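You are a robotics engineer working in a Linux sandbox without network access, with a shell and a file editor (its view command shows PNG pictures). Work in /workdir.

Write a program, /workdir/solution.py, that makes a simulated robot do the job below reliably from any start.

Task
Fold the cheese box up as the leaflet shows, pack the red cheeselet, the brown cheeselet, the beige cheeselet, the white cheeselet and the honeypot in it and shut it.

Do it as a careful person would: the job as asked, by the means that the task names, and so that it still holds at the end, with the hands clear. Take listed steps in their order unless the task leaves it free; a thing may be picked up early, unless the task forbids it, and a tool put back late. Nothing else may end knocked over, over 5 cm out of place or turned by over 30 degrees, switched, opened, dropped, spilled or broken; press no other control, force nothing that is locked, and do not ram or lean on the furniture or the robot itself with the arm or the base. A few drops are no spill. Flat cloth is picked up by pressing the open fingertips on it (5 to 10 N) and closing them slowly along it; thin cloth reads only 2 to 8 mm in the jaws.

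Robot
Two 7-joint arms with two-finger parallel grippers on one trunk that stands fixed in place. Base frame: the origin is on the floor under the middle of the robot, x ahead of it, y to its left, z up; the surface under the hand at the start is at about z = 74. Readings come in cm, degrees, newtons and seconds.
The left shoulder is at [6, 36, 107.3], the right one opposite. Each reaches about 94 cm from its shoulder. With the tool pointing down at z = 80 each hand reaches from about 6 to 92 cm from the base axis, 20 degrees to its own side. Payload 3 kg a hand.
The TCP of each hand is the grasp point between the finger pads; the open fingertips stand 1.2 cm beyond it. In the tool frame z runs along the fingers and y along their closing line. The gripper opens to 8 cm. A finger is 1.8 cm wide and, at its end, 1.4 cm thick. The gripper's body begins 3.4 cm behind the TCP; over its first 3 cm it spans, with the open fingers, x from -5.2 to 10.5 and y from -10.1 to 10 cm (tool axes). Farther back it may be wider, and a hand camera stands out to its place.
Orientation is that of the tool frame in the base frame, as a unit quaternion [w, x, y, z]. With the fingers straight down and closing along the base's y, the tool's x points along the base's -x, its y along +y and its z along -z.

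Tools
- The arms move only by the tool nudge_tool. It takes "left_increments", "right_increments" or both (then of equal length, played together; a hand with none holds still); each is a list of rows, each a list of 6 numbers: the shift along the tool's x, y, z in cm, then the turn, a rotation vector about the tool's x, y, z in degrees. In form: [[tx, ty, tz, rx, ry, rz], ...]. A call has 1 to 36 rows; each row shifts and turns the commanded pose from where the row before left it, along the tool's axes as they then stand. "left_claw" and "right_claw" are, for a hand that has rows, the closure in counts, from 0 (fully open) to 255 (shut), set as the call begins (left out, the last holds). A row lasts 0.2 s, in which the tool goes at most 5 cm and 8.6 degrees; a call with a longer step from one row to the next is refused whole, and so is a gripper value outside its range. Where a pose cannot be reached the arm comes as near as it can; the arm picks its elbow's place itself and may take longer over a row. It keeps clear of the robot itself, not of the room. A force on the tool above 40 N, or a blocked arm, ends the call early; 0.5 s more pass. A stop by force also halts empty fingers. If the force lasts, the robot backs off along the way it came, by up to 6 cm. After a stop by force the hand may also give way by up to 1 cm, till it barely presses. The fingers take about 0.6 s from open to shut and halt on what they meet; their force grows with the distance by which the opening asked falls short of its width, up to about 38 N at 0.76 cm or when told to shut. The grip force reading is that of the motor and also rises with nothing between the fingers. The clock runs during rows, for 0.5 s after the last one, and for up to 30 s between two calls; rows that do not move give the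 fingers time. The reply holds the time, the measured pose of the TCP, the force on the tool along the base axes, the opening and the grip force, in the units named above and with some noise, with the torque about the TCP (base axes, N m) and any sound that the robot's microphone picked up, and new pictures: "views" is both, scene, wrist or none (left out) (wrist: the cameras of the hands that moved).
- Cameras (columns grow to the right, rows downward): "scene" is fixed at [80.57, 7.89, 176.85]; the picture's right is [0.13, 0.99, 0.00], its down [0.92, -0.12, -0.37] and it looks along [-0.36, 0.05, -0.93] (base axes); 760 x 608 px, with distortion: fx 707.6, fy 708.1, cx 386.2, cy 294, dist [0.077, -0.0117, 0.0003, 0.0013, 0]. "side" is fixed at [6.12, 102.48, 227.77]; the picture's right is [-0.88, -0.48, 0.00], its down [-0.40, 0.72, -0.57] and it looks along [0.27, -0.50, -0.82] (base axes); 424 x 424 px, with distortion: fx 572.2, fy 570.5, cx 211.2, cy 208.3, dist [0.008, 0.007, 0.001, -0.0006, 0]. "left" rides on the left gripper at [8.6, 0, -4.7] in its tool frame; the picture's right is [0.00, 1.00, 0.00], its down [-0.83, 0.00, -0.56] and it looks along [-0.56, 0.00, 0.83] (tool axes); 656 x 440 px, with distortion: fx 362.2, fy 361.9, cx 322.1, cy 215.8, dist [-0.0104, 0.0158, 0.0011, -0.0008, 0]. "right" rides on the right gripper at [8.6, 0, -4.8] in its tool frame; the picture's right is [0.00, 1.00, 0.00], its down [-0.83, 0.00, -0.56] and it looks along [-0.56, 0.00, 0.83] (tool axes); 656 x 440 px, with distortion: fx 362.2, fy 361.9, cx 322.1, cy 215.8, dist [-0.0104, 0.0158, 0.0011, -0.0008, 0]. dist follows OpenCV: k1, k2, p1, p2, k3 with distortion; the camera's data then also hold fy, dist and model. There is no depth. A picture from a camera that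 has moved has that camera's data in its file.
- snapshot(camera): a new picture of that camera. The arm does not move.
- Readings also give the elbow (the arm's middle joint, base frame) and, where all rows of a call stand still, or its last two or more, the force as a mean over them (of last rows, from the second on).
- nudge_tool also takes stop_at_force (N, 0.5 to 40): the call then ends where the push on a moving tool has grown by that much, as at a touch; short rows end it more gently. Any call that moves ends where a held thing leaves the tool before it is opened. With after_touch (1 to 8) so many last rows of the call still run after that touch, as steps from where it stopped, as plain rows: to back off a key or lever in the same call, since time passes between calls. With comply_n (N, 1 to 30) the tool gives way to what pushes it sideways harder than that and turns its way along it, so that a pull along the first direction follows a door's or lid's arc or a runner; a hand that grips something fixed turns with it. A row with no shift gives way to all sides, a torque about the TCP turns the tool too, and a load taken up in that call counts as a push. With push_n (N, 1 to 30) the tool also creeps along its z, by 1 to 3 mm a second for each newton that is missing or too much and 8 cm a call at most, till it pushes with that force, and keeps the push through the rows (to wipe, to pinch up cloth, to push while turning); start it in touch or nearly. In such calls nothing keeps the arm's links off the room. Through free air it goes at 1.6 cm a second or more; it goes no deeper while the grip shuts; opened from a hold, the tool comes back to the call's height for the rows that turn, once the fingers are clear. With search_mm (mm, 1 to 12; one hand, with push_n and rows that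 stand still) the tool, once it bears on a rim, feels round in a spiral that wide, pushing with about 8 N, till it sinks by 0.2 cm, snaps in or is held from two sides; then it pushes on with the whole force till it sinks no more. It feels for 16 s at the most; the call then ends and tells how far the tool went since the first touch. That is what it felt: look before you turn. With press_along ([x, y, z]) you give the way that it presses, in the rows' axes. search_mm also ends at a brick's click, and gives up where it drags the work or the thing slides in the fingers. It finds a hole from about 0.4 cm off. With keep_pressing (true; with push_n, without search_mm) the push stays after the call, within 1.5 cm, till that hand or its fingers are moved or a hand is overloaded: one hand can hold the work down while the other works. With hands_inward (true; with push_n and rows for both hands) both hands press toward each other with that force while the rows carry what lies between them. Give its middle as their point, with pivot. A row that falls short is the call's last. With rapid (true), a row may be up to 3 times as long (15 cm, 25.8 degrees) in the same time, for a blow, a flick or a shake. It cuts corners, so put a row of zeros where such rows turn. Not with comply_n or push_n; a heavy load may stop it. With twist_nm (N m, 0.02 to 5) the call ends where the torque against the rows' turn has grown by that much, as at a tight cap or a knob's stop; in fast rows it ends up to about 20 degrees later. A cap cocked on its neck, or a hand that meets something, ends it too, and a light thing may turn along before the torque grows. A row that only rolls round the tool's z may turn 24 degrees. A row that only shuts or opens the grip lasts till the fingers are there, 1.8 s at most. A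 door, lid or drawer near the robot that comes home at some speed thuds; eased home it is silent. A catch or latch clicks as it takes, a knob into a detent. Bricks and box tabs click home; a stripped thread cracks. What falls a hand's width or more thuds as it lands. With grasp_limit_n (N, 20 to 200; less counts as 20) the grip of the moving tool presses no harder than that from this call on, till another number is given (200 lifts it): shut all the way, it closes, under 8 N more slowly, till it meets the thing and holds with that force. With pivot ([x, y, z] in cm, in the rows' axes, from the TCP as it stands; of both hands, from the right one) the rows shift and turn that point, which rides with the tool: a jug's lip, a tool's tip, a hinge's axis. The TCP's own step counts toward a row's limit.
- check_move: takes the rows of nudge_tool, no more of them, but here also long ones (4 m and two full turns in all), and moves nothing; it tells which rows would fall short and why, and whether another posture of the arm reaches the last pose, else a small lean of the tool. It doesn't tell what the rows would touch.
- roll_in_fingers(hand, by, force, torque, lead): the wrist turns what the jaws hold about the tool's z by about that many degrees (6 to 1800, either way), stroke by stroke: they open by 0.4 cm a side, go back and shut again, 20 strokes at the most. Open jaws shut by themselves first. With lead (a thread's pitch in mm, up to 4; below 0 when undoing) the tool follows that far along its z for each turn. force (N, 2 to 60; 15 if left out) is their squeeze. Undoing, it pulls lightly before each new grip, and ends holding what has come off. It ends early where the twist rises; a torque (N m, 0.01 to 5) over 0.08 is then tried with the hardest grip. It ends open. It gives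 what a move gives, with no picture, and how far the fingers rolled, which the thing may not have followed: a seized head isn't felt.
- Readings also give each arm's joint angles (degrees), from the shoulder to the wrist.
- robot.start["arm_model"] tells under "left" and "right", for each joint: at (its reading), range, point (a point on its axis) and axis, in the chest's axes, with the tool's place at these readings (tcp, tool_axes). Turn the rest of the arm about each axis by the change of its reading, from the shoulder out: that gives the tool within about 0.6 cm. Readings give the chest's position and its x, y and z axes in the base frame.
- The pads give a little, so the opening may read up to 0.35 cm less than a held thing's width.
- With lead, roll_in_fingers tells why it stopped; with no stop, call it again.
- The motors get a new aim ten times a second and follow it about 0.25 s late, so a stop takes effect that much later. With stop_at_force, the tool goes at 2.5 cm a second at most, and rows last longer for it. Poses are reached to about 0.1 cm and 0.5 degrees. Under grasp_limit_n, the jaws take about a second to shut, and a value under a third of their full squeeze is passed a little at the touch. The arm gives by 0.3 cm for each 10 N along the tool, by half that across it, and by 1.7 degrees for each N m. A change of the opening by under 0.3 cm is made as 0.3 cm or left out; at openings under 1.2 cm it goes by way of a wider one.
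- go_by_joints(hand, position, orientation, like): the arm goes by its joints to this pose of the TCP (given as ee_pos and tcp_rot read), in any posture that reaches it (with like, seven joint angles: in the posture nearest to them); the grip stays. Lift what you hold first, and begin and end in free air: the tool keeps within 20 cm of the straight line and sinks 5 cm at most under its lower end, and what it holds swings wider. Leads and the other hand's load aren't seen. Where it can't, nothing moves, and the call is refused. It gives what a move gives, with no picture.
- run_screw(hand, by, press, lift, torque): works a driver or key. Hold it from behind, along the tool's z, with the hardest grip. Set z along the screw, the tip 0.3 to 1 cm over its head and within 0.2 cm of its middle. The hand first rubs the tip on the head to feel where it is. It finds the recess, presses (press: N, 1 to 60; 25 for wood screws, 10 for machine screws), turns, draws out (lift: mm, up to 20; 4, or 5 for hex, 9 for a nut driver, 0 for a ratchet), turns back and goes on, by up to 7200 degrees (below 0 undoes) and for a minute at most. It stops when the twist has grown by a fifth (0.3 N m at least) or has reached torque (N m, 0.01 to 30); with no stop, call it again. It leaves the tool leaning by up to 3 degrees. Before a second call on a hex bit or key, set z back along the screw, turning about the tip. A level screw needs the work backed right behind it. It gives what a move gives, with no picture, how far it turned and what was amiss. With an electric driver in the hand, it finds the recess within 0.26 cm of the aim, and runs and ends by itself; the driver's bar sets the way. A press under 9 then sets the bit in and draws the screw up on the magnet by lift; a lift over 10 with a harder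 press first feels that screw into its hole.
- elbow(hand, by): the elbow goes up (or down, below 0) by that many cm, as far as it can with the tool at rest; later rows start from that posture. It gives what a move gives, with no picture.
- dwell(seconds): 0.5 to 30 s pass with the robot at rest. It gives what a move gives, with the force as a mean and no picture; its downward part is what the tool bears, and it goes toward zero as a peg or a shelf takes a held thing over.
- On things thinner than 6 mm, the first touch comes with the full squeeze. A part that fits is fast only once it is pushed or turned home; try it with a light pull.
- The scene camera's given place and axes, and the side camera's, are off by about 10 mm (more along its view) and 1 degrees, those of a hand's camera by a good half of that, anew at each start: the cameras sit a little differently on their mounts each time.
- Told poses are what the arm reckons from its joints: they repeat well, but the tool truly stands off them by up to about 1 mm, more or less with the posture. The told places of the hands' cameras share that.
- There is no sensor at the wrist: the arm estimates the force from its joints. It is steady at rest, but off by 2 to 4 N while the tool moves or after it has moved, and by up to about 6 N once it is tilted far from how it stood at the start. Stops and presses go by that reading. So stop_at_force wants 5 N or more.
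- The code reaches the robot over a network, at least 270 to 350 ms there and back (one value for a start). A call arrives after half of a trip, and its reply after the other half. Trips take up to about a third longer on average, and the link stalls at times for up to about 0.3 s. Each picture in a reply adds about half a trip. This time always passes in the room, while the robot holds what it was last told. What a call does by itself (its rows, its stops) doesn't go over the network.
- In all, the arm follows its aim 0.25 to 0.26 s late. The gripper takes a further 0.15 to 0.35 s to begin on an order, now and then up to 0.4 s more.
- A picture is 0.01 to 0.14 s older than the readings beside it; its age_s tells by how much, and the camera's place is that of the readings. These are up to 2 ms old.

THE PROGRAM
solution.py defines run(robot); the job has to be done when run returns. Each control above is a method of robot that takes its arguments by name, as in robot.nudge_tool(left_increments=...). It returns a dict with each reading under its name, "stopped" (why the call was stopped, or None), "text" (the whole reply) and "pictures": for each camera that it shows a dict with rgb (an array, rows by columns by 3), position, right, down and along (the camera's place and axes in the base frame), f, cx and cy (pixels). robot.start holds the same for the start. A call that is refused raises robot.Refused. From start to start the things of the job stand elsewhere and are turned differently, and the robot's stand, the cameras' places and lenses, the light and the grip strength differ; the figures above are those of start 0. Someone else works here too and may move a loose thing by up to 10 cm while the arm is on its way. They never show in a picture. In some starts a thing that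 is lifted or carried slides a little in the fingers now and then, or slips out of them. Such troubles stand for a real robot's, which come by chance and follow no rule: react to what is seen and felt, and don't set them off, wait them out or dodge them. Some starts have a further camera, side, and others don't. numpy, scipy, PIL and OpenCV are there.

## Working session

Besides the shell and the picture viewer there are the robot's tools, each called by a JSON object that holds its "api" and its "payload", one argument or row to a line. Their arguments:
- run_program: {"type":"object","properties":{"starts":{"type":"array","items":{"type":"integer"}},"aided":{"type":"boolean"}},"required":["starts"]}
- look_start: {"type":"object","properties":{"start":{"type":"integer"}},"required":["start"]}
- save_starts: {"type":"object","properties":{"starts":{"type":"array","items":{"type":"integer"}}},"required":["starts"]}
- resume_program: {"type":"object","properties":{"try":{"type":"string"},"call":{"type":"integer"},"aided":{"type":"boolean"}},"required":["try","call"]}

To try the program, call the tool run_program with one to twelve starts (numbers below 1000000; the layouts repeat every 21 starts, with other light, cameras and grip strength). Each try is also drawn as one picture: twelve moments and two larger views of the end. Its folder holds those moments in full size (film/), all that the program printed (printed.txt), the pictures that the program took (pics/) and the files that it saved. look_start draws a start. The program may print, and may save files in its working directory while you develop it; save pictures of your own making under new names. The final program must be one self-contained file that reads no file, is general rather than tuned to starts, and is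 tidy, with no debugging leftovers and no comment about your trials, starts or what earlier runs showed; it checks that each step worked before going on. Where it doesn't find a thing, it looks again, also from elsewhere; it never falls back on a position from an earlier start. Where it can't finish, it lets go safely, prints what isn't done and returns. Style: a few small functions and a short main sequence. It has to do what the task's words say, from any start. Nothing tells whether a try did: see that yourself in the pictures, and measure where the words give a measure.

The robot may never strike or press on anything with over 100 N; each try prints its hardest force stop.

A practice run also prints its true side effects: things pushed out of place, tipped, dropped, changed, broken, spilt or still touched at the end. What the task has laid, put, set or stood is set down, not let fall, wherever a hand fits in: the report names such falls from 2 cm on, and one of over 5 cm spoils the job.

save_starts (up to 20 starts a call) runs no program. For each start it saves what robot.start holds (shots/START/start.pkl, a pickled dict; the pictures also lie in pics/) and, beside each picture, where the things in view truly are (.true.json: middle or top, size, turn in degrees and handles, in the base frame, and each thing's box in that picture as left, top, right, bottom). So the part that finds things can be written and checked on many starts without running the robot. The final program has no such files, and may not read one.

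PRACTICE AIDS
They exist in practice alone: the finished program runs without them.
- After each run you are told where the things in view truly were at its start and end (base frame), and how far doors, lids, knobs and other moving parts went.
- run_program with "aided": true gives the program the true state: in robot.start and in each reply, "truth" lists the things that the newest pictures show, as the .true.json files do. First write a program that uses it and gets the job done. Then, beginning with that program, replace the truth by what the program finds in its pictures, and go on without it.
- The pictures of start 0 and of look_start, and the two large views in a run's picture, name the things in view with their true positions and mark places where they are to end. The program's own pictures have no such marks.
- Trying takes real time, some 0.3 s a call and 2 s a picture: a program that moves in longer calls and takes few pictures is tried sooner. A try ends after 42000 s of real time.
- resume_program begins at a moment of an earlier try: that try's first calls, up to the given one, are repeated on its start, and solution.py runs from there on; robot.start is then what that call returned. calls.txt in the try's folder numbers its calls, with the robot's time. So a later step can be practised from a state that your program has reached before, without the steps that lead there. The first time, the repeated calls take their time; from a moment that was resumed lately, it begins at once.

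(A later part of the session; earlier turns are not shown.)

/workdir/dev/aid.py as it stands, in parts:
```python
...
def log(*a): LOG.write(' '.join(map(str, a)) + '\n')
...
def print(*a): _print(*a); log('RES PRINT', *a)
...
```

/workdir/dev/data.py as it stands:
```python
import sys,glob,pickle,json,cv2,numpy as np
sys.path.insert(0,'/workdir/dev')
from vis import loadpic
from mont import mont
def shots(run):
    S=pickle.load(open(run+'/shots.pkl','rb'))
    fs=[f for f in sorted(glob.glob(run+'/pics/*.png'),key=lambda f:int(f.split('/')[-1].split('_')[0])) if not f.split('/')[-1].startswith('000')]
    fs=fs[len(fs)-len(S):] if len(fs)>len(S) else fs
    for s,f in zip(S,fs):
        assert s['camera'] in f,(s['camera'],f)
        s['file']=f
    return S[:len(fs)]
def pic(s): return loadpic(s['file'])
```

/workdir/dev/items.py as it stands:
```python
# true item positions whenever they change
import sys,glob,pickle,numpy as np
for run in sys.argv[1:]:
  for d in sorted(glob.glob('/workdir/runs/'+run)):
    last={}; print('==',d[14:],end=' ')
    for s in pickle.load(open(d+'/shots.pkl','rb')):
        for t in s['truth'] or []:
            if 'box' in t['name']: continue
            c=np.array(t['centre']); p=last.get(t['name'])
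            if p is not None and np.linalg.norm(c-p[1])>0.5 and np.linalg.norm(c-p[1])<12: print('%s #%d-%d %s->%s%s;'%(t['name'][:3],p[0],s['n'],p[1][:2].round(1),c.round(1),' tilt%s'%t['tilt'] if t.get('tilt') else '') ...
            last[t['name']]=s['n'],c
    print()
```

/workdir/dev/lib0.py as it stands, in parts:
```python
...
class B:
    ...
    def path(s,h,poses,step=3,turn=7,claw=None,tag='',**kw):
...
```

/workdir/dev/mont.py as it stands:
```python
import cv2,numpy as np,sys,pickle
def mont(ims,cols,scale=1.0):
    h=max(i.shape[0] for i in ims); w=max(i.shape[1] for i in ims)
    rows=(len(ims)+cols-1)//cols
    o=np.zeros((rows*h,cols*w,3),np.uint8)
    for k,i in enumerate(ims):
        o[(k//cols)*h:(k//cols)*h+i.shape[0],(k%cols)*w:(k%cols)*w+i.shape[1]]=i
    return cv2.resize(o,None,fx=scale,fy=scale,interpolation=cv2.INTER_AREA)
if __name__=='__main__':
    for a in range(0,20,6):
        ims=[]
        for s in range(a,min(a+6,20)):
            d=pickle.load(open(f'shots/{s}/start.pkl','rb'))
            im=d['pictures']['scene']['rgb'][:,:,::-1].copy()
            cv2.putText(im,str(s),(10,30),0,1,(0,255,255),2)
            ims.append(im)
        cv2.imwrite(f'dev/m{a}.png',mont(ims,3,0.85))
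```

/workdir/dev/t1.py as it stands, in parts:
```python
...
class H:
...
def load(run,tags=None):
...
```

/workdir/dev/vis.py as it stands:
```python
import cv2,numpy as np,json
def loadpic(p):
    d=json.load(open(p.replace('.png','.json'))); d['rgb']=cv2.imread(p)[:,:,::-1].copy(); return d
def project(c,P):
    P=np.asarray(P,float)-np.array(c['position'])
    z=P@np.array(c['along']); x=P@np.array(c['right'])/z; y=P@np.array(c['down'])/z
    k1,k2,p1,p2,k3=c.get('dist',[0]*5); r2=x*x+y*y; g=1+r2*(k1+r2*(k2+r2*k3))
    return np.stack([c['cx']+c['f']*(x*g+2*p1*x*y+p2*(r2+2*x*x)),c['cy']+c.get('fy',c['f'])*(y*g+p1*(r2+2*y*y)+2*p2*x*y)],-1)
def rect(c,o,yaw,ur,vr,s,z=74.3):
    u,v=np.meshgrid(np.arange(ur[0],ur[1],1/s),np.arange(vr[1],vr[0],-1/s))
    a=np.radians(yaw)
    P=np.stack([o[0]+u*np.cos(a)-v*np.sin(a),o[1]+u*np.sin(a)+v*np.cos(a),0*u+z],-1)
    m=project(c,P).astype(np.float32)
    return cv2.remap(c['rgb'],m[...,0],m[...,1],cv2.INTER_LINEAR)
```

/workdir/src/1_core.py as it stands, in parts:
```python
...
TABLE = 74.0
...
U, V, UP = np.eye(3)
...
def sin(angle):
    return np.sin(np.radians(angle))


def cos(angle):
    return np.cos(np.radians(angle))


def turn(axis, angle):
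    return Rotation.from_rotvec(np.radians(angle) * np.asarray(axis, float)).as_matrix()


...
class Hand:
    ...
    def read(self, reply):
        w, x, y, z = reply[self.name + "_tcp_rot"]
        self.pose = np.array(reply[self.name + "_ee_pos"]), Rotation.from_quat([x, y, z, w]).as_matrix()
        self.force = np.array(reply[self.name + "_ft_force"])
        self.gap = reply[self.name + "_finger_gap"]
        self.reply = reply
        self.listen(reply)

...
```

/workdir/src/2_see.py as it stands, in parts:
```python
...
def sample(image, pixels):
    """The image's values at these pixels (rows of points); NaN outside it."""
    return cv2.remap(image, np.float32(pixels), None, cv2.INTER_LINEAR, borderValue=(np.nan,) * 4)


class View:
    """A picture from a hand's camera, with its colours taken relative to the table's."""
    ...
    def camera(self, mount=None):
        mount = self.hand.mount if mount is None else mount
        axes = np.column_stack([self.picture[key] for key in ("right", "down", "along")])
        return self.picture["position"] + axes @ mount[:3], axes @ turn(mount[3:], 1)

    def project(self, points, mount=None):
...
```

```bash
cd /workdir && cat dev/t1.py; cat dev/mock.py | head -80; python3 - <<'E'
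import json,glob
for s in range(20):
    f=sorted(glob.glob(f'shots/{s}/pics/*scene*.true.json')+glob.glob(f'shots/{s}/*scene*.true.json'))
    T=json.load(open(f[0]))
    T=T if isinstance(T,list) else T.get('things',T)
    print(s,' '.join('%s(%.0f,%.0f%s)'%(t['name'][:3],*t['centre'][:2],',%.0f'%t['yaw'] if t['name']=='cheese box' else '') for t in T if not t['name'].startswith('cheese box ')))
E
```

```text
import sys,time; sys.path.insert(0,'dev')
from data import *
exec(open('src/1_core.py').read()+open('src/2_see.py').read()+open('src/3_carry.py').read())
np.set_printoptions(precision=2,suppress=True,linewidth=200)
class H:
    def __init__(s,n): s.name=n; s.mount=np.zeros(6); s.side=1 if n=='left' else -1; s.shoulder=SHOULDER*[1,s.side]
def load(run,tags=None):
    S=shots(run); hs={n:H(n) for n in ('left','right')}; vs=[]; T={}
    for s in S:
        if tags and s['tag'] not in tags: continue
        h=hs[s['camera']]
        tool=s.get('tool') or (ROOM.tool([40,30*h.side,46],-U) if s['tag']=='A' else ROOM.tool([52,33*h.side,30],h.side*V))
        vs.append(View(h,pic(s),tool,s.get('gap',8)))
        for t in s['truth']: T[t['name']]=t
    return hs,vs,T
def draw(v,box,reach=2.5):
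    im=v.picture['rgb'][:,:,::-1].copy(); im[np.isnan(v.warmth)]//=2
    f,p,a,free=v.outline(box,reach); q,_=v.rims(box.rims())
    for k in np.where(free)[0]: cv2.circle(im,tuple(np.int32(q[k]*16)),10,(0,255,0) if f[k] else (0,0,255),-1,cv2.LINE_AA,4)
    return im
if __name__=='__main__':
    ims=[]
    for run in sorted(glob.glob('runs/06[67]_*')):
        hs,vs,T=load(run); t=time.time()
        b=locate(Box(52,0,0),vs,range(-180,180,3)); t1=time.time()
        b2,g=fit(b,vs,calibrate=True,reaches=(14,7,3.5,2.5))
        tb=T['cheese box']
        print(run[5:],np.array([b.x,b.y,b.yaw]),'err',np.array([b2.x-tb['centre'][0],b2.y-tb['centre'][1],(b2.yaw-tb['yaw']+180)%360-180]),'%.2f'%g,hs['left'].mount,hs['right'].mount,'%.1f %.1f'%(t1-t,time.time()-t1))
        if run[-2:] in('t1','19'): ims+=[draw(v,b2) for v in vs]
    cv2.imwrite('dev/v.png',mont(ims,4,0.75))
# dry run of the motion code against a purely kinematic robot: finds Python errors and refused rows
exec(open('dev/t1.py').read().split("class H")[0]+open('src/4_fold.py').read()+open('src/5_main.py').read())
class R:
    class Refused(Exception): pass
    def __init__(s): s.p={n:ROOM.tool([52,33*k,30],k*V) for n,k in(('left',1),('right',-1))}; s.gap=dict(left=8,right=8); s.n=s.t=0; s.thick=1; s.start=s.rep()
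    def rep(s,stop=None):
        r=dict(stopped=stop,text='heard: click',time=s.t); s.n+=1
        for n,(p,a) in s.p.items():
            x,y,z,w=Rotation.from_matrix(a).as_quat(); r.update({n+'_ee_pos':p,n+'_tcp_rot':[w,x,y,z],n+'_ft_force':[0,0,0],n+'_finger_gap':s.gap[n]})
        return r
    def nudge_tool(s,**o):
        for n in s.p:
            rows=o.get(n+'_increments')
            if rows is None: continue
            assert 0<len(rows)<=36
            if n+'_claw' in o: s.gap[n]=max(8-o[n+'_claw']*8/255,s.thick); assert 0<=o[n+'_claw']<=255
            p,a=s.p[n]
            for r in rows:
                assert np.linalg.norm(r[:3])<5 and np.linalg.norm(r[3:])<8.6,r
                p=p+a@r[:3]; a=a@turn(r[3:],1); s.t+=0.2
            s.p[n]=p,a
        f=sys._getframe(2)
        return s.rep("touch" if f.f_code.co_name=='feel' and s.thick<2 and not (f.f_back.f_code.co_name=="touch_table" and f.f_locals['step']>0.1) else None)
    def dwell(s,seconds): s.t+=seconds; return s.rep()
    def go_by_joints(s,**o): return s.rep()
td,b,it=list(pickle.load(open('dev/maps.pkl','rb')).values())[5]
for yaw in (0,180):
    r=R(); B=Bench(r); B.table=Table.__new__(Table); B.table.__dict__=td; B.box=Box(50,0,yaw); B.items=dict(it); choose_place(B)
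    B.view=lambda h:None; find_items=lambda *a,**o:dict(B.items); centred=lambda v,n,p:p
    for f,a,ang in [(start_side,(-1,),{('side',-1):20}),(start_side,(1,),{('side',1):20}),(raise_side,(1,160,5),{}),(turn_ear,(1,1),{}),(start_front,(),{'front':26}),(roll_front,(),{}),(start_wing,(1,),{('wing',1):22}),(raise_wing,(1,165,3),{}),(pinch_ear,(1,),{}),(raise_back,(),{'back':34}),(bend_flap,(),{'flap':51}),(shut_lid,(),{}),(press_lid,(),{}),(pack,('red cheeselet',),{}),(pack,('white cheeselet',),{})]:
        r.thick=5.1 if f is pack else 1
        f(B,*a); B.go_home(); B.box=B.box.changed(angle=ang)
    B.let_go(); print(r.n,r.t)
0 che(51,13,37) red(66,31) bro(48,52) bei(68,40) whi(50,-20) hon(64,-20)
1 che(73,1,169) red(57,19) bro(94,27) bei(68,37) whi(48,-11) hon(50,-38)
2 che(62,-8,98) red(62,26) bro(73,36) bei(64,43) whi(62,-37) hon(81,-35)
3 che(59,12,175) red(39,18) bro(66,59) bei(58,38) whi(39,-28) hon(42,3) box(92,4)
4 che(63,11,178) red(77,33) bro(73,47) bei(51,33) whi(77,-29) hon(55,-26)
5 che(63,-4,-179) red(57,29) bro(34,12) bei(66,27) whi(49,-39) hon(36,-44)
6 che(57,8,117) red(57,54) bro(41,32) bei(70,48) whi(48,-32) hon(61,-26) gre(92,-36)
7 che(61,8,-165) red(42,-0) bro(90,23) bei(52,33) whi(70,-34) hon(60,-35)
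8 che(65,14,-174) red(86,23) bro(72,46) bei(89,33) whi(49,-16) hon(71,-34)
9 che(70,8,177) red(64,46) bro(42,34) bei(40,22) whi(44,-35) hon(60,-29)
10 che(58,5,133) red(69,46) bro(56,42) bei(70,31) whi(70,-38) hon(62,-25)
11 che(64,6,-172) red(61,38) bro(70,33) bei(89,21) whi(52,-31) hon(70,-44)
12 che(64,25,96) red(52,48) bro(69,60) bei(68,46) whi(75,-18) hon(37,-10)
13 che(49,-4,-64) red(70,43) bro(46,25) bei(70,28) whi(69,-43) hon(54,-29)
14 che(63,20,120) red(56,40) bro(82,38) bei(48,52) whi(83,-38) hon(68,-23)
15 che(52,6,3) red(45,48) bro(64,48) bei(75,32) whi(61,-24) hon(79,-23)
16 che(58,-16,-34) red(54,26) bro(66,24) bei(94,25) whi(77,-36) hon(71,-47)
17 che(66,9,164) red(69,39) bro(39,17) bei(52,45) whi(56,-32) hon(90,-31)
18 che(51,11,126) red(82,26) bro(63,37) bei(71,28) whi(58,-26) hon(69,-23) box(91,-8)
19 che(63,24,53) red(93,30) bro(89,49) bei(76,51) whi(82,-20) hon(55,-3)
```

```bash
cd /workdir && tail -12 runs/081_start23/log.txt | cut -c1-260; tail -5 runs/081_start23/calls.txt | cut -c1-300; cat runs/081_start23/printed.txt | tail -5; grep -h "go_by_joints" runs/081_start33/calls.txt | wc -l; grep -h -B1 -A1 "go_by_joints" runs/081_start33/calls.txt | head -20 | cut -c1-200
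```

```text
#416 t1050 L 1 tip [ 0.1  -8.68  1.55] err [0.1  0.12 0.35] r0.2 F [0.3 1.3 0.5] g4.02/0 q [-21  43  42 123 -47  36  62] oF [-1.   0.1  0.4]  
#417 t1051 L 2 tip [ 0.   -8.84  7.05] err [-0.   -0.04  0.05] r0.3 F [-0.   0.4  0.1] g4.02/0 q [-26  36  49 126 -40  40  58] oF [-0.6 -1.2  0.7]  
#418 t1053 L 1 tip [-0.01 -8.81  7.03] err [-0.02 -0.02  0.03] r0.2 F [-0.5  0.6  0.2] g0.00/30 q [-26  36  49 126 -40  40  58] oF [-0.8 -1.1  0.8]  
#419 t1057 L 17 tip [ 0.07 -8.72  5.37] err [0.07 0.07 0.87] r0.3 F [0.3 1.1 3.5] g0.00/30 q [-24  38  46 125 -41  39  58] oF [-1.7 -0.6  0.3] STOP stopped in row 17 (left hand): the force on the tool changed by as much as was asked; the commanded pose now l [
#420 t1059 L 4 tip [ 0.08 -8.63  5.26] err [-0.    0.09 -0.11] r0.5 F [-2.2  0.1 20.8] g0.00/30 q [-23  38  46 125 -42  38  59] oF [-1.7 -0.6  0.3]  
#421 t1061 R 5 tip [-0.09 15.46 24.03] err [-0.07 -0.09  0.03] r0.1 F [1.6 1.3 0.3] g8.00/0 q [-34  18  63 119 -21  54  34] oF [-1.9 -0.2 19.8]  
#422 t1063 R 10 tip [-7.76 37.04 29.95] err [-0.01 -0.01 -0.05] r0.4 F [ 1.3 -1.8  0.4] g8.00/0 q [-44 -19  46 136  16  59 -99] oF [-1.8 -0.  19. ]  
RES PRINT Stopped: it found no way there; nothing moved. Not done: fold the tray, fold the lid, pack the box, shut the box.
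#424 t1065 L 2 tip [-0.1  -8.79  5.94] err [-0.17 -0.15 -0.82] r0.5 F [0.4 1.  0.6] g0.00/29 q [-24  36  46 125 -41  39  58] oF [-0.3 -0.9 -0.9]  
#425 t1066 L 1 tip [-0.09 -8.79  6.05] err [0.01 0.   0.11] r0.0 F [0.4 1.  0.4] g1.50/0 q [-24  36  47 125 -40  39  58] oF [-0.4 -1.  -0.9]  
#426 t1068 L 6 tip [ 0.34 -8.83 10.99] err [ 0.13 -0.05  0.06] r0.0 F [ 1.5  0.4 -0.3] g1.50/0 q [-29  30  53 126 -34  43  54] oF [-0.6 -1.  -0.8]  
RES END call 426
421 1060.6 s nudge_tool
422 1063.4 s nudge_tool
423 1065.0 s nudge_tool
424 1066.5 s nudge_tool
425 1068.5 s nudge_tool
To push the blank to its place: the fingers missed the white cheeselet.
To push the blank to its place: the white cheeselet is no longer where it was.
Stopped: it found no way there; nothing moved. Not done: fold the tray, fold the lid, pack the box, shut the box.
58
9 13.8 s nudge_tool
10 18.8 s go_by_joints
11 21.9 s nudge_tool
12 27.8 s go_by_joints
13 28.2 s snapshot
--
29 71.7 s nudge_tool
30 74.8 s go_by_joints
31 75.2 s snapshot
--
41 108.4 s nudge_tool
42 109.9 s go_by_joints
43 110.3 s snapshot
--
53 144.0 s nudge_tool
54 145.2 s go_by_joints
55 145.5 s snapshot
--
65 181.6 s nudge_tool
66 186.0 s go_by_joints
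```

```bash
cd /workdir && cat dev/arm.py; python3 - <<'E'
import re,glob,numpy as np
# joint angles on arrival at home (before repose)
for run in sorted(glob.glob('runs/081*')):
    Q=[]
    for l in open(run+'/log.txt'):
        m=re.match(r'#(\d+) t\d+ ([LR]) \d+ tip \[(.*?)\].* q \[(.*?)\]',l)
        if m:
            tip=np.array(m[3].split(),float)
            if abs(tip[2]-30)<0.4: Q.append((m[1],m[2],np.array(m[4].split(),int)))
    A=np.array([q[2] for q in Q])
    print(run,len(Q),A.min(0),A.max(0),np.median(A,0))
E
```

```text
import numpy as np,pickle
from scipy.spatial.transform import Rotation as Ro
from scipy.optimize import least_squares
M=pickle.load(open('/workdir/shots/15/start.pkl','rb'))['arm_model']
CH=np.array([0,0,107.3])
def fk(h,q):
    m=M[h]; R=np.eye(3); t=np.zeros(3); P=[]
    for i in range(7):
        p=np.array(m['point'][i]); a=np.array(m['axis'][i])
        P.append(R@p+t+CH)
        r=Ro.from_rotvec(a*np.radians(q[i]-m['at'][i])).as_matrix()
        t=t+R@(p-r@p); R=R@r
    return R@np.array(m['tcp'])+t+CH,R@np.array(m['tool_axes']).T,np.array(P)
def swivel(h,P):
    s,e,w=P[0],P[3],P[4]; n=(w-s)/np.linalg.norm(w-s); up=np.array([0,0,1.])-n*n[2]; up/=np.linalg.norm(up)
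    out=np.cross(up,n)*(1 if h=='left' else -1)
    return np.degrees(np.arctan2((e-s)@out,(e-s)@up))
def ik(h,p,r,sw,q0):
    def f(q):
        a,b,P=fk(h,q); return np.r_[a-p,np.degrees(Ro.from_matrix(b.T@r).as_rotvec())*.3,(swivel(h,P)-sw)*.3]
    lo,hi=np.array(M[h]['range']).T
    s=least_squares(f,q0,bounds=(lo,hi)); return s.x,s.cost
def down(cam):
    x=np.array(cam,float); z=np.array([0,0,-1.]); return np.column_stack([x,np.cross(z,x),z])
if __name__=='__main__':
    np.set_printoptions(precision=0,suppress=True,linewidth=200)
    for h,s in (('left',1),('right',-1)):
      for sw in (0,20,35,50):
        for p,c in (([50,28*s,92],[-1,0,0]),([50,28*s,92],[0,s,0]),([58,2*s,75.5],[1,0,0]),([68,2*s,75.5],[0,s,0]),([36,2*s,75.5],[0,s,0]),([46,2*s,75.5],[-1,0,0])):
            q0=np.array([0,20,0,120,0,50,-90 if c[1] else (-170 if c[0]>0 else 0)],float)
            q0[0]=-sw*.8; q0[2]=sw
            q,e=ik(h,np.array(p),down(c),sw,q0); print(h,sw,p,c,q,'%.2f'%e,fk(h,q)[2][3])
      break
runs/081_start22 27 [-113  -15  -22  132  -50   58  -83] [ 27  53 121 136  -4  78 -48] [-94.  52. 110. 133. -49.  77. -49.]
runs/081_start23 35 [-103  -19  -23  133  -46   57  -99] [ 27  49 114 136  16  75 -51] [-99.  43. 112. 134. -42.  71. -54.]
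runs/081_start29 84 [-110  -18  -29  131  -67   57  -98] [ 34  78 119 137  14  98 -39] [-98.  42. 111. 134. -41.  70. -54.]
runs/081_start33 58 [-111  -29  -36  130  -63   57 -108] [ 42  72 120 137  28  94 -40] [-97.   42.  111.  134.  -41.   70.5 -54.5]
runs/081_start36 56 [-105  -21  -22  131  -66   57 -101] [ 26  78 115 137  18  98 -38] [-97.   42.  111.  134.  -41.   70.  -54.5]
runs/081_start37 57 [-106  -18  -19  130  -68   57  -98] [ 24  82 116 137  15 102 -37] [-98.  41. 112. 134. -41.  70. -55.]
runs/081_start39 59 [-107  -21  -24  130  -66   57 -101] [ 29  77 116 137  18  98 -38] [-97.  42. 111. 134. -41.  70. -55.]
```

```bash
cd /workdir && python3 dev/items.py '081_start29' | tail -12; dev/q 081_start29 300 | tail -8; python3 - <<'E'
import sys; sys.path.insert(0,'dev')
from data import *
S=shots('runs/081_start29')
for s in S:
    if s['n']>790:
        t=[t for t in s['truth'] if t['name']=='honeypot']
        print(s['n'],s['camera'],s['tag'],t[0] if t and s['n'] in(799,800,801,802,809,810,813) else len(t))
E
```

```text
== 081_start29 hon #49-63 [ 71.1 -33.7]->[ 76.1 -38.1  75.5]; red #656-670 [85.6 23.3]->[79.1 23.9 75.2]; bro #706-719 [54.4 16.6]->[48.4  7.7 75.5]; bei #723-737 [89.1 32.8]->[79.1 32.8 75.2]; hon #776-786 [ 76.1 -38.1]->[ 79.7 -32.6  75.5]; hon #799-809 [ 79.7 -32.6]->[ 78.  -28.   76.1] tilt89; 
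PRINT To pack the honeypot: the fingers missed the honeypot. #787 [52.3 3.5 -181.8] TO=84(+5) IN=95(-6) FL=47(-7) hon[-3.8 -5.8]; pack honeypot
PRINT To pack the honeypot: the honeypot is no longer where it was. #796 [52.3 3.5 -181.8] TO=84(+5) IN=95(-6) FL=47(-7) ; pack honeypot
PRINT To pack the honeypot: the right hand fell short (stopped in row 5 (right hand): the held thing left the tool; the commanded pose is now the measured one). #810 [52.3 3.5 -181.8] TO=84(+5) IN=95(-6) FL=47(-7) hon[1.8 -4.6]; pack honeypot
PRINT To pack the honeypot: the honeypot is no longer where it was. #860 [52.3 3.5 -181.8] TO=84(+5) IN=95(-6) FL=47(-7) hon[1.8 -4.6]; pack honeypot
PRINT To pack the honeypot: the honeypot is no longer where it was. #910 [52.4 3.5 -181.9] TO=84(+5) IN=95(-6) FL=47(-8) hon[1.8 -4.6]; pack honeypot
PRINT To pack the honeypot: the honeypot is no longer where it was. #960 [52.4 3.5 -181.9] TO=84(+5) IN=95(-6) FL=47(-8) hon[1.8 -4.6]
PRINT Stopped: could not pack the honeypot. Not done: pack the box, shut the box.
END call 960
795 left (794, {}) 1
796 right (794, {}) 1
799 right (794, {}) {'name': 'honeypot', 'centre': [79.7, -32.6, 75.5], 'size': [4.3, 4.3, 3.0], 'yaw': -54.0, 'tilt': 0, 'foot_top_z': [74.0, 77.0]}
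809 left (808, {}) {'name': 'honeypot', 'centre': [78.0, -28.0, 76.1], 'size': [4.3, 4.3, 3.0], 'yaw': 18.0, 'tilt': 89, 'foot_top_z': [73.3, 78.9]}
810 right (808, {}) {'name': 'honeypot', 'centre': [78.0, -28.0, 76.1], 'size': [4.3, 4.3, 3.0], 'yaw': 18.0, 'tilt': 89, 'foot_top_z': [73.3, 78.9]}
813 right (808, {}) {'name': 'honeypot', 'centre': [78.0, -28.0, 76.1], 'size': [4.3, 4.3, 3.0], 'yaw': 18.0, 'tilt': 89, 'foot_top_z': [73.3, 78.9]}
823 left (808, {}) 1
824 right (808, {}) 1
829 left (808, {}) 1
830 right (808, {}) 1
837 left (808, {}) 1
838 right (808, {}) 1
843 left (808, {}) 1
844 right (808, {}) 1
851 left (808, {}) 1
852 right (808, {}) 1
857 left (808, {}) 1
858 right (808, {}) 1
859 left (858, {}) 1
860 right (858, {}) 1
863 right (858, {}) 1
873 left (858, {}) 1
874 right (858, {}) 1
879 left (858, {}) 1
880 right (858, {}) 1
887 left (858, {}) 1
888 right (858, {}) 1
893 left (858, {}) 1
894 right (858, {}) 1
901 left (858, {}) 1
902 right (858, {}) 1
907 left (858, {}) 1
908 right (858, {}) 1
909 left (908, {}) 1
910 right (908, {}) 1
913 right (908, {}) 1
923 left (908, {}) 1
924 right (908, {}) 1
929 left (908, {}) 1
930 right (908, {}) 1
937 left (908, {}) 1
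938 right (908, {}) 1
943 left (908, {}) 1
944 right (908, {}) 1
951 left (908, {}) 1
952 right (908, {}) 1
957 left (908, {}) 1
958 right (908, {}) 1
959 left (958, {}) 1
960 right (958, {}) 1
```

```bash
cd /workdir && dev/l 081_start29 797 810 170; python3 - <<'E'
import sys; sys.path.insert(0,'dev')
exec(open('dev/t1.py').read().split("if __name__")[0])
S=shots('runs/081_start29')
ims=[]
for s in S:
    if s['n'] in (799,810,813,824,838,852):
        h=H(s['camera']); h.mount=s['mount']; v=View(h,pic(s),s['tool'],s['gap'])
        c=[t for t in s['truth'] if t['name']=='honeypot'][0]['centre']
        p=v.project(np.array(c)); d=np.linalg.norm(v.camera()[0]-c); r=int(362*6/d)
        im=cv2.getRectSubPix(v.picture['rgb'][:,:,::-1].copy(),(2*r,2*r),tuple(map(float,p)))
        ims.append(cv2.resize(im,(400,400),interpolation=cv2.INTER_CUBIC))
cv2.imwrite('dev/v.png',mont(ims,3,1))
E
```

```text
#797 t1987 R 8 [28.11 35.72 22.06] err [-0.02 0.05 0.06] r0.3 F [-1.7 -1.7 -1.4] g7.98/0 oF [2.2 1.2 -0.4] 
#798 t1988 R 3 [28.13 35.72 11.86] err [-0.01 0.04 -0.14] r0.2 F [-3.2 -1.1 -0.9] g7.98/0 oF [1.9 1.4 -0.8] 
#800 t1990 R 2 [28.73 35.23 4.43] err [0.08 0.08 -0.07] r0.2 F [-1.2 -2.4 -0.9] g7.98/0 oF [1.9 -0.2 -0.3] 
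#801 t1992 R 8 [28.66 35.27 0.86] err [0.01 0.12 -0.14] r0.2 F [-1.5 -0.8 -0.2] g7.98/0 oF [2.1 0.5 -0.8] 
#802 t1995 R 1 [28.67 35.28 0.88] err [0.02 0.13 -0.12] r0.2 F [-1.4 -0.6 -0.5] g4.19/21 oF [2. 0.5 -0.8] 
#803 t1997 R 5 [28.63 35.26 7.31] err [-0.02 0.11 -0.19] r0.1 F [-0.1 -1.2 -0.5] g3.18/0 oF [2.4 0.2 -1.2] STOP stopped in row 5 (right hand): the held thing left the too
#804 t1998 R 1 [28.63 35.23 7.3] err [-0. -0.03 -0.01] r0.1 F [-1. -1.9 -0.3] g4.70/0 oF [2.3 0.2 -1.1] 
#805 t2000 R 5 [28.95 35.03 12.33] err [0.01 -0.05 0.03] r0.1 F [-1.7 -0.2 -1.1] g4.70/0 oF [2.4 -0.2 -1.7] 
#806 t2002 R 3 [28.9 35.02 23.97] err [-0.04 -0.05 -0.03] r0.2 F [-0.7 -1.4 0.1] g4.70/0 oF [2.6 0.2 -1.7] 
#807 t2004 R 8 [0.83 36.47 29.93] err [-0. -0.03 -0.07] r0.5 F [-1.2 -0.9 -0.5] g8.00/0 oF [2.5 0.1 0.6] 
```

View /workdir/dev/v.png

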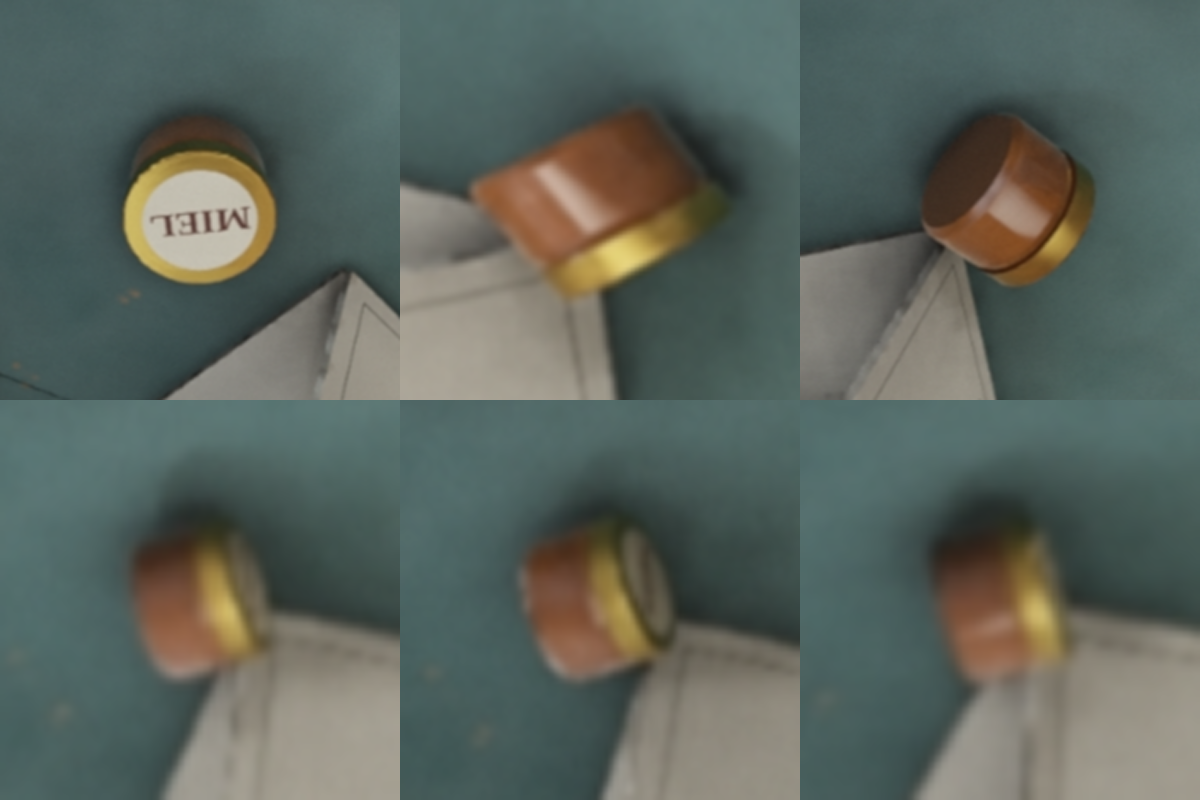

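```bash
cd /workdir && cat > dev/t17.py <<'E'
import sys; sys.path.insert(0,'dev')
exec(open('dev/t1.py').read().split("if __name__")[0])
S=shots('runs/081_start29')
VS={}
for s in S:
    if s['n'] in (810,813,823,824,838,852):
        h=H(s['camera']); h.mount=s['mount']; VS[s['n']]=View(h,pic(s),s['tool'],s['gap'])
def surface(place,angle,eye,alongs):
    a=turn(UP,angle)[:,0]; b=np.cross(UP,a); t=np.arange(-30,211,12)[:,None]
    ring=cos(t)*b+sin(t)*UP; c=np.array([*place,TABLE+2.15]); e=(eye-c)-a*((eye-c)@a); e/=np.linalg.norm(e)
    ring=ring[ring@e>0.35]
    return c+2.12*ring+np.multiply.outer(alongs,a)[:,None]
v=VS[813]
best=[]
for ang in range(0,360,5):
    P=surface([78,-28],ang,v.camera()[0],np.array([-1,0,1.15])); C=sample(v.colour,v.project(P))
    best.append((np.nanmean(C[:2,:,0])+np.nanmean(-C[2,:,2]),ang))
ang=max(best)[1]; print(ang)
for n,v in VS.items():
    al=np.arange(-1.8,1.9,0.3)
    P=surface([78,-28],ang,v.camera()[0],al); C=sample(v.colour,v.project(P))
    print(n); print(np.c_[al,np.nanmedian(C,1),np.nanstd(C,1)].T)
E
python3 dev/t17.py
```

```text
115
810
[[-1.8  -1.5  -1.2  -0.9  -0.6  -0.3   0.    0.3   0.6   0.9   1.2   1.5   1.8 ]
 [ 0.01  0.26  0.6   0.63  0.61  0.62  0.62  0.62  0.6   0.41  0.41  0.33  0.06]
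 [-0.34 -0.44 -0.26 -0.28 -0.27 -0.29 -0.25 -0.22 -0.4  -0.01  0.03 -0.06 -0.46]
 [ 0.01 -0.08 -0.31 -0.36 -0.33 -0.34 -0.35 -0.33 -0.48 -0.59 -0.63 -0.46 -0.07]
 [ 0.01  0.12  0.1   0.1   0.1   0.1   0.1   0.1   0.1   0.06  0.09  0.1   0.09]
 [ 0.06  0.11  0.25  0.32  0.33  0.34  0.34  0.35  0.29  0.38  0.39  0.3   0.22]
 [ 0.01  0.06  0.1   0.12  0.11  0.11  0.11  0.11  0.13  0.1   0.1   0.12  0.01]]
813
[[-1.8  -1.5  -1.2  -0.9  -0.6  -0.3   0.    0.3   0.6   0.9   1.2   1.5   1.8 ]
 [ 0.59  0.62  0.66  0.64  0.62  0.66  0.68  0.71  0.64  0.48  0.47  0.14  0.  ]
 [-0.62 -0.18 -0.11 -0.13 -0.15 -0.17 -0.18 -0.36 -0.46 -0.11 -0.16 -0.16 -0.03]
 [-0.3  -0.34 -0.37 -0.36 -0.36 -0.38 -0.43 -0.48 -0.65 -0.69 -0.66 -0.18 -0.03]
 [ 0.08  0.11  0.11  0.12  0.12  0.12  0.11  0.08  0.09  0.07  0.12  0.09  0.01]
 [ 0.18  0.3   0.27  0.29  0.3   0.29  0.26  0.18  0.18  0.36  0.24  0.1   0.04]
 [ 0.1   0.16  0.16  0.16  0.17  0.17  0.18  0.14  0.19  0.12  0.14  0.1   0.01]]
823
[[-1.8  -1.5  -1.2  -0.9  -0.6  -0.3   0.    0.3   0.6   0.9   1.2   1.5   1.8 ]
 [ 0.03  0.08  0.14  0.2   0.28  0.31  0.39  0.4   0.4   0.36  0.35  0.35  0.35]
 [-0.14 -0.13 -0.1  -0.08 -0.03 -0.02  0.01 -0.   -0.03 -0.09 -0.03 -0.15 -0.26]
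 [-0.   -0.01 -0.02 -0.04 -0.05 -0.08 -0.12 -0.17 -0.27 -0.36 -0.45 -0.49 -0.53]
 [ 0.01  0.    0.03  0.04  0.08  0.09  0.11  0.12  0.1   0.09  0.07  0.07  0.08]
 [ 0.    0.01  0.02  0.04  0.07  0.08  0.09  0.09  0.18  0.24  0.27  0.24  0.14]
 [ 0.    0.    0.    0.    0.01  0.01  0.02  0.05  0.1   0.13  0.15  0.15  0.17]]
824
[[-1.8  -1.5  -1.2  -0.9  -0.6  -0.3   0.    0.3   0.6   0.9   1.2   1.5   1.8 ]
 [ 0.04  0.18  0.39  0.56  0.61  0.62  0.62  0.59  0.51  0.43  0.39  0.38  0.35]
 [-0.17 -0.18 -0.2  -0.23 -0.25 -0.26 -0.27 -0.21 -0.09  0.04  0.06 -0.09 -0.17]
 [-0.01 -0.04 -0.12 -0.21 -0.24 -0.25 -0.27 -0.32 -0.42 -0.53 -0.56 -0.52 -0.33]
 [ 0.01  0.05  0.08  0.1   0.1   0.1   0.09  0.07  0.06  0.06  0.06  0.08  0.08]
 [ 0.03  0.09  0.21  0.31  0.34  0.34  0.33  0.34  0.37  0.39  0.4   0.33  0.23]
 [ 0.    0.02  0.04  0.07  0.08  0.07  0.06  0.06  0.08  0.09  0.09  0.1   0.07]]
838
[[-1.8  -1.5  -1.2  -0.9  -0.6  -0.3   0.    0.3   0.6   0.9   1.2   1.5   1.8 ]
 [ 0.03  0.21  0.44  0.59  0.62  0.62  0.63  0.61  0.52  0.44  0.4   0.38  0.33]
 [-0.14 -0.13 -0.12 -0.17 -0.18 -0.19 -0.22 -0.15 -0.05  0.07  0.08 -0.18 -0.27]
 [-0.01 -0.04 -0.14 -0.25 -0.26 -0.26 -0.27 -0.29 -0.41 -0.56 -0.6  -0.57 -0.37]
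 [ 0.01  0.04  0.08  0.11  0.11  0.1   0.09  0.08  0.06  0.04  0.05  0.06  0.07]
 [ 0.02  0.07  0.16  0.21  0.23  0.25  0.26  0.25  0.27  0.29  0.29  0.23  0.17]
 [ 0.01  0.01  0.05  0.09  0.1   0.1   0.09  0.07  0.07  0.07  0.09  0.09  0.05]]
852
[[-1.8  -1.5  -1.2  -0.9  -0.6  -0.3   0.    0.3   0.6   0.9   1.2   1.5   1.8 ]
 [ 0.07  0.26  0.45  0.58  0.6   0.59  0.58  0.57  0.51  0.42  0.38  0.35  0.31]
 [-0.28 -0.28 -0.31 -0.31 -0.31 -0.31 -0.31 -0.31 -0.17  0.08  0.12 -0.   -0.18]
 [-0.02 -0.08 -0.15 -0.21 -0.25 -0.26 -0.26 -0.31 -0.46 -0.54 -0.52 -0.46 -0.26]
 [ 0.03  0.08  0.1   0.09  0.08  0.08  0.08  0.08  0.07  0.06  0.07  0.07  0.08]
 [ 0.04  0.1   0.27  0.37  0.4   0.4   0.4   0.4   0.41  0.43  0.41  0.32  0.19]
 [ 0.01  0.04  0.05  0.06  0.05  0.05  0.05  0.06  0.09  0.09  0.09  0.08  0.06]]
```

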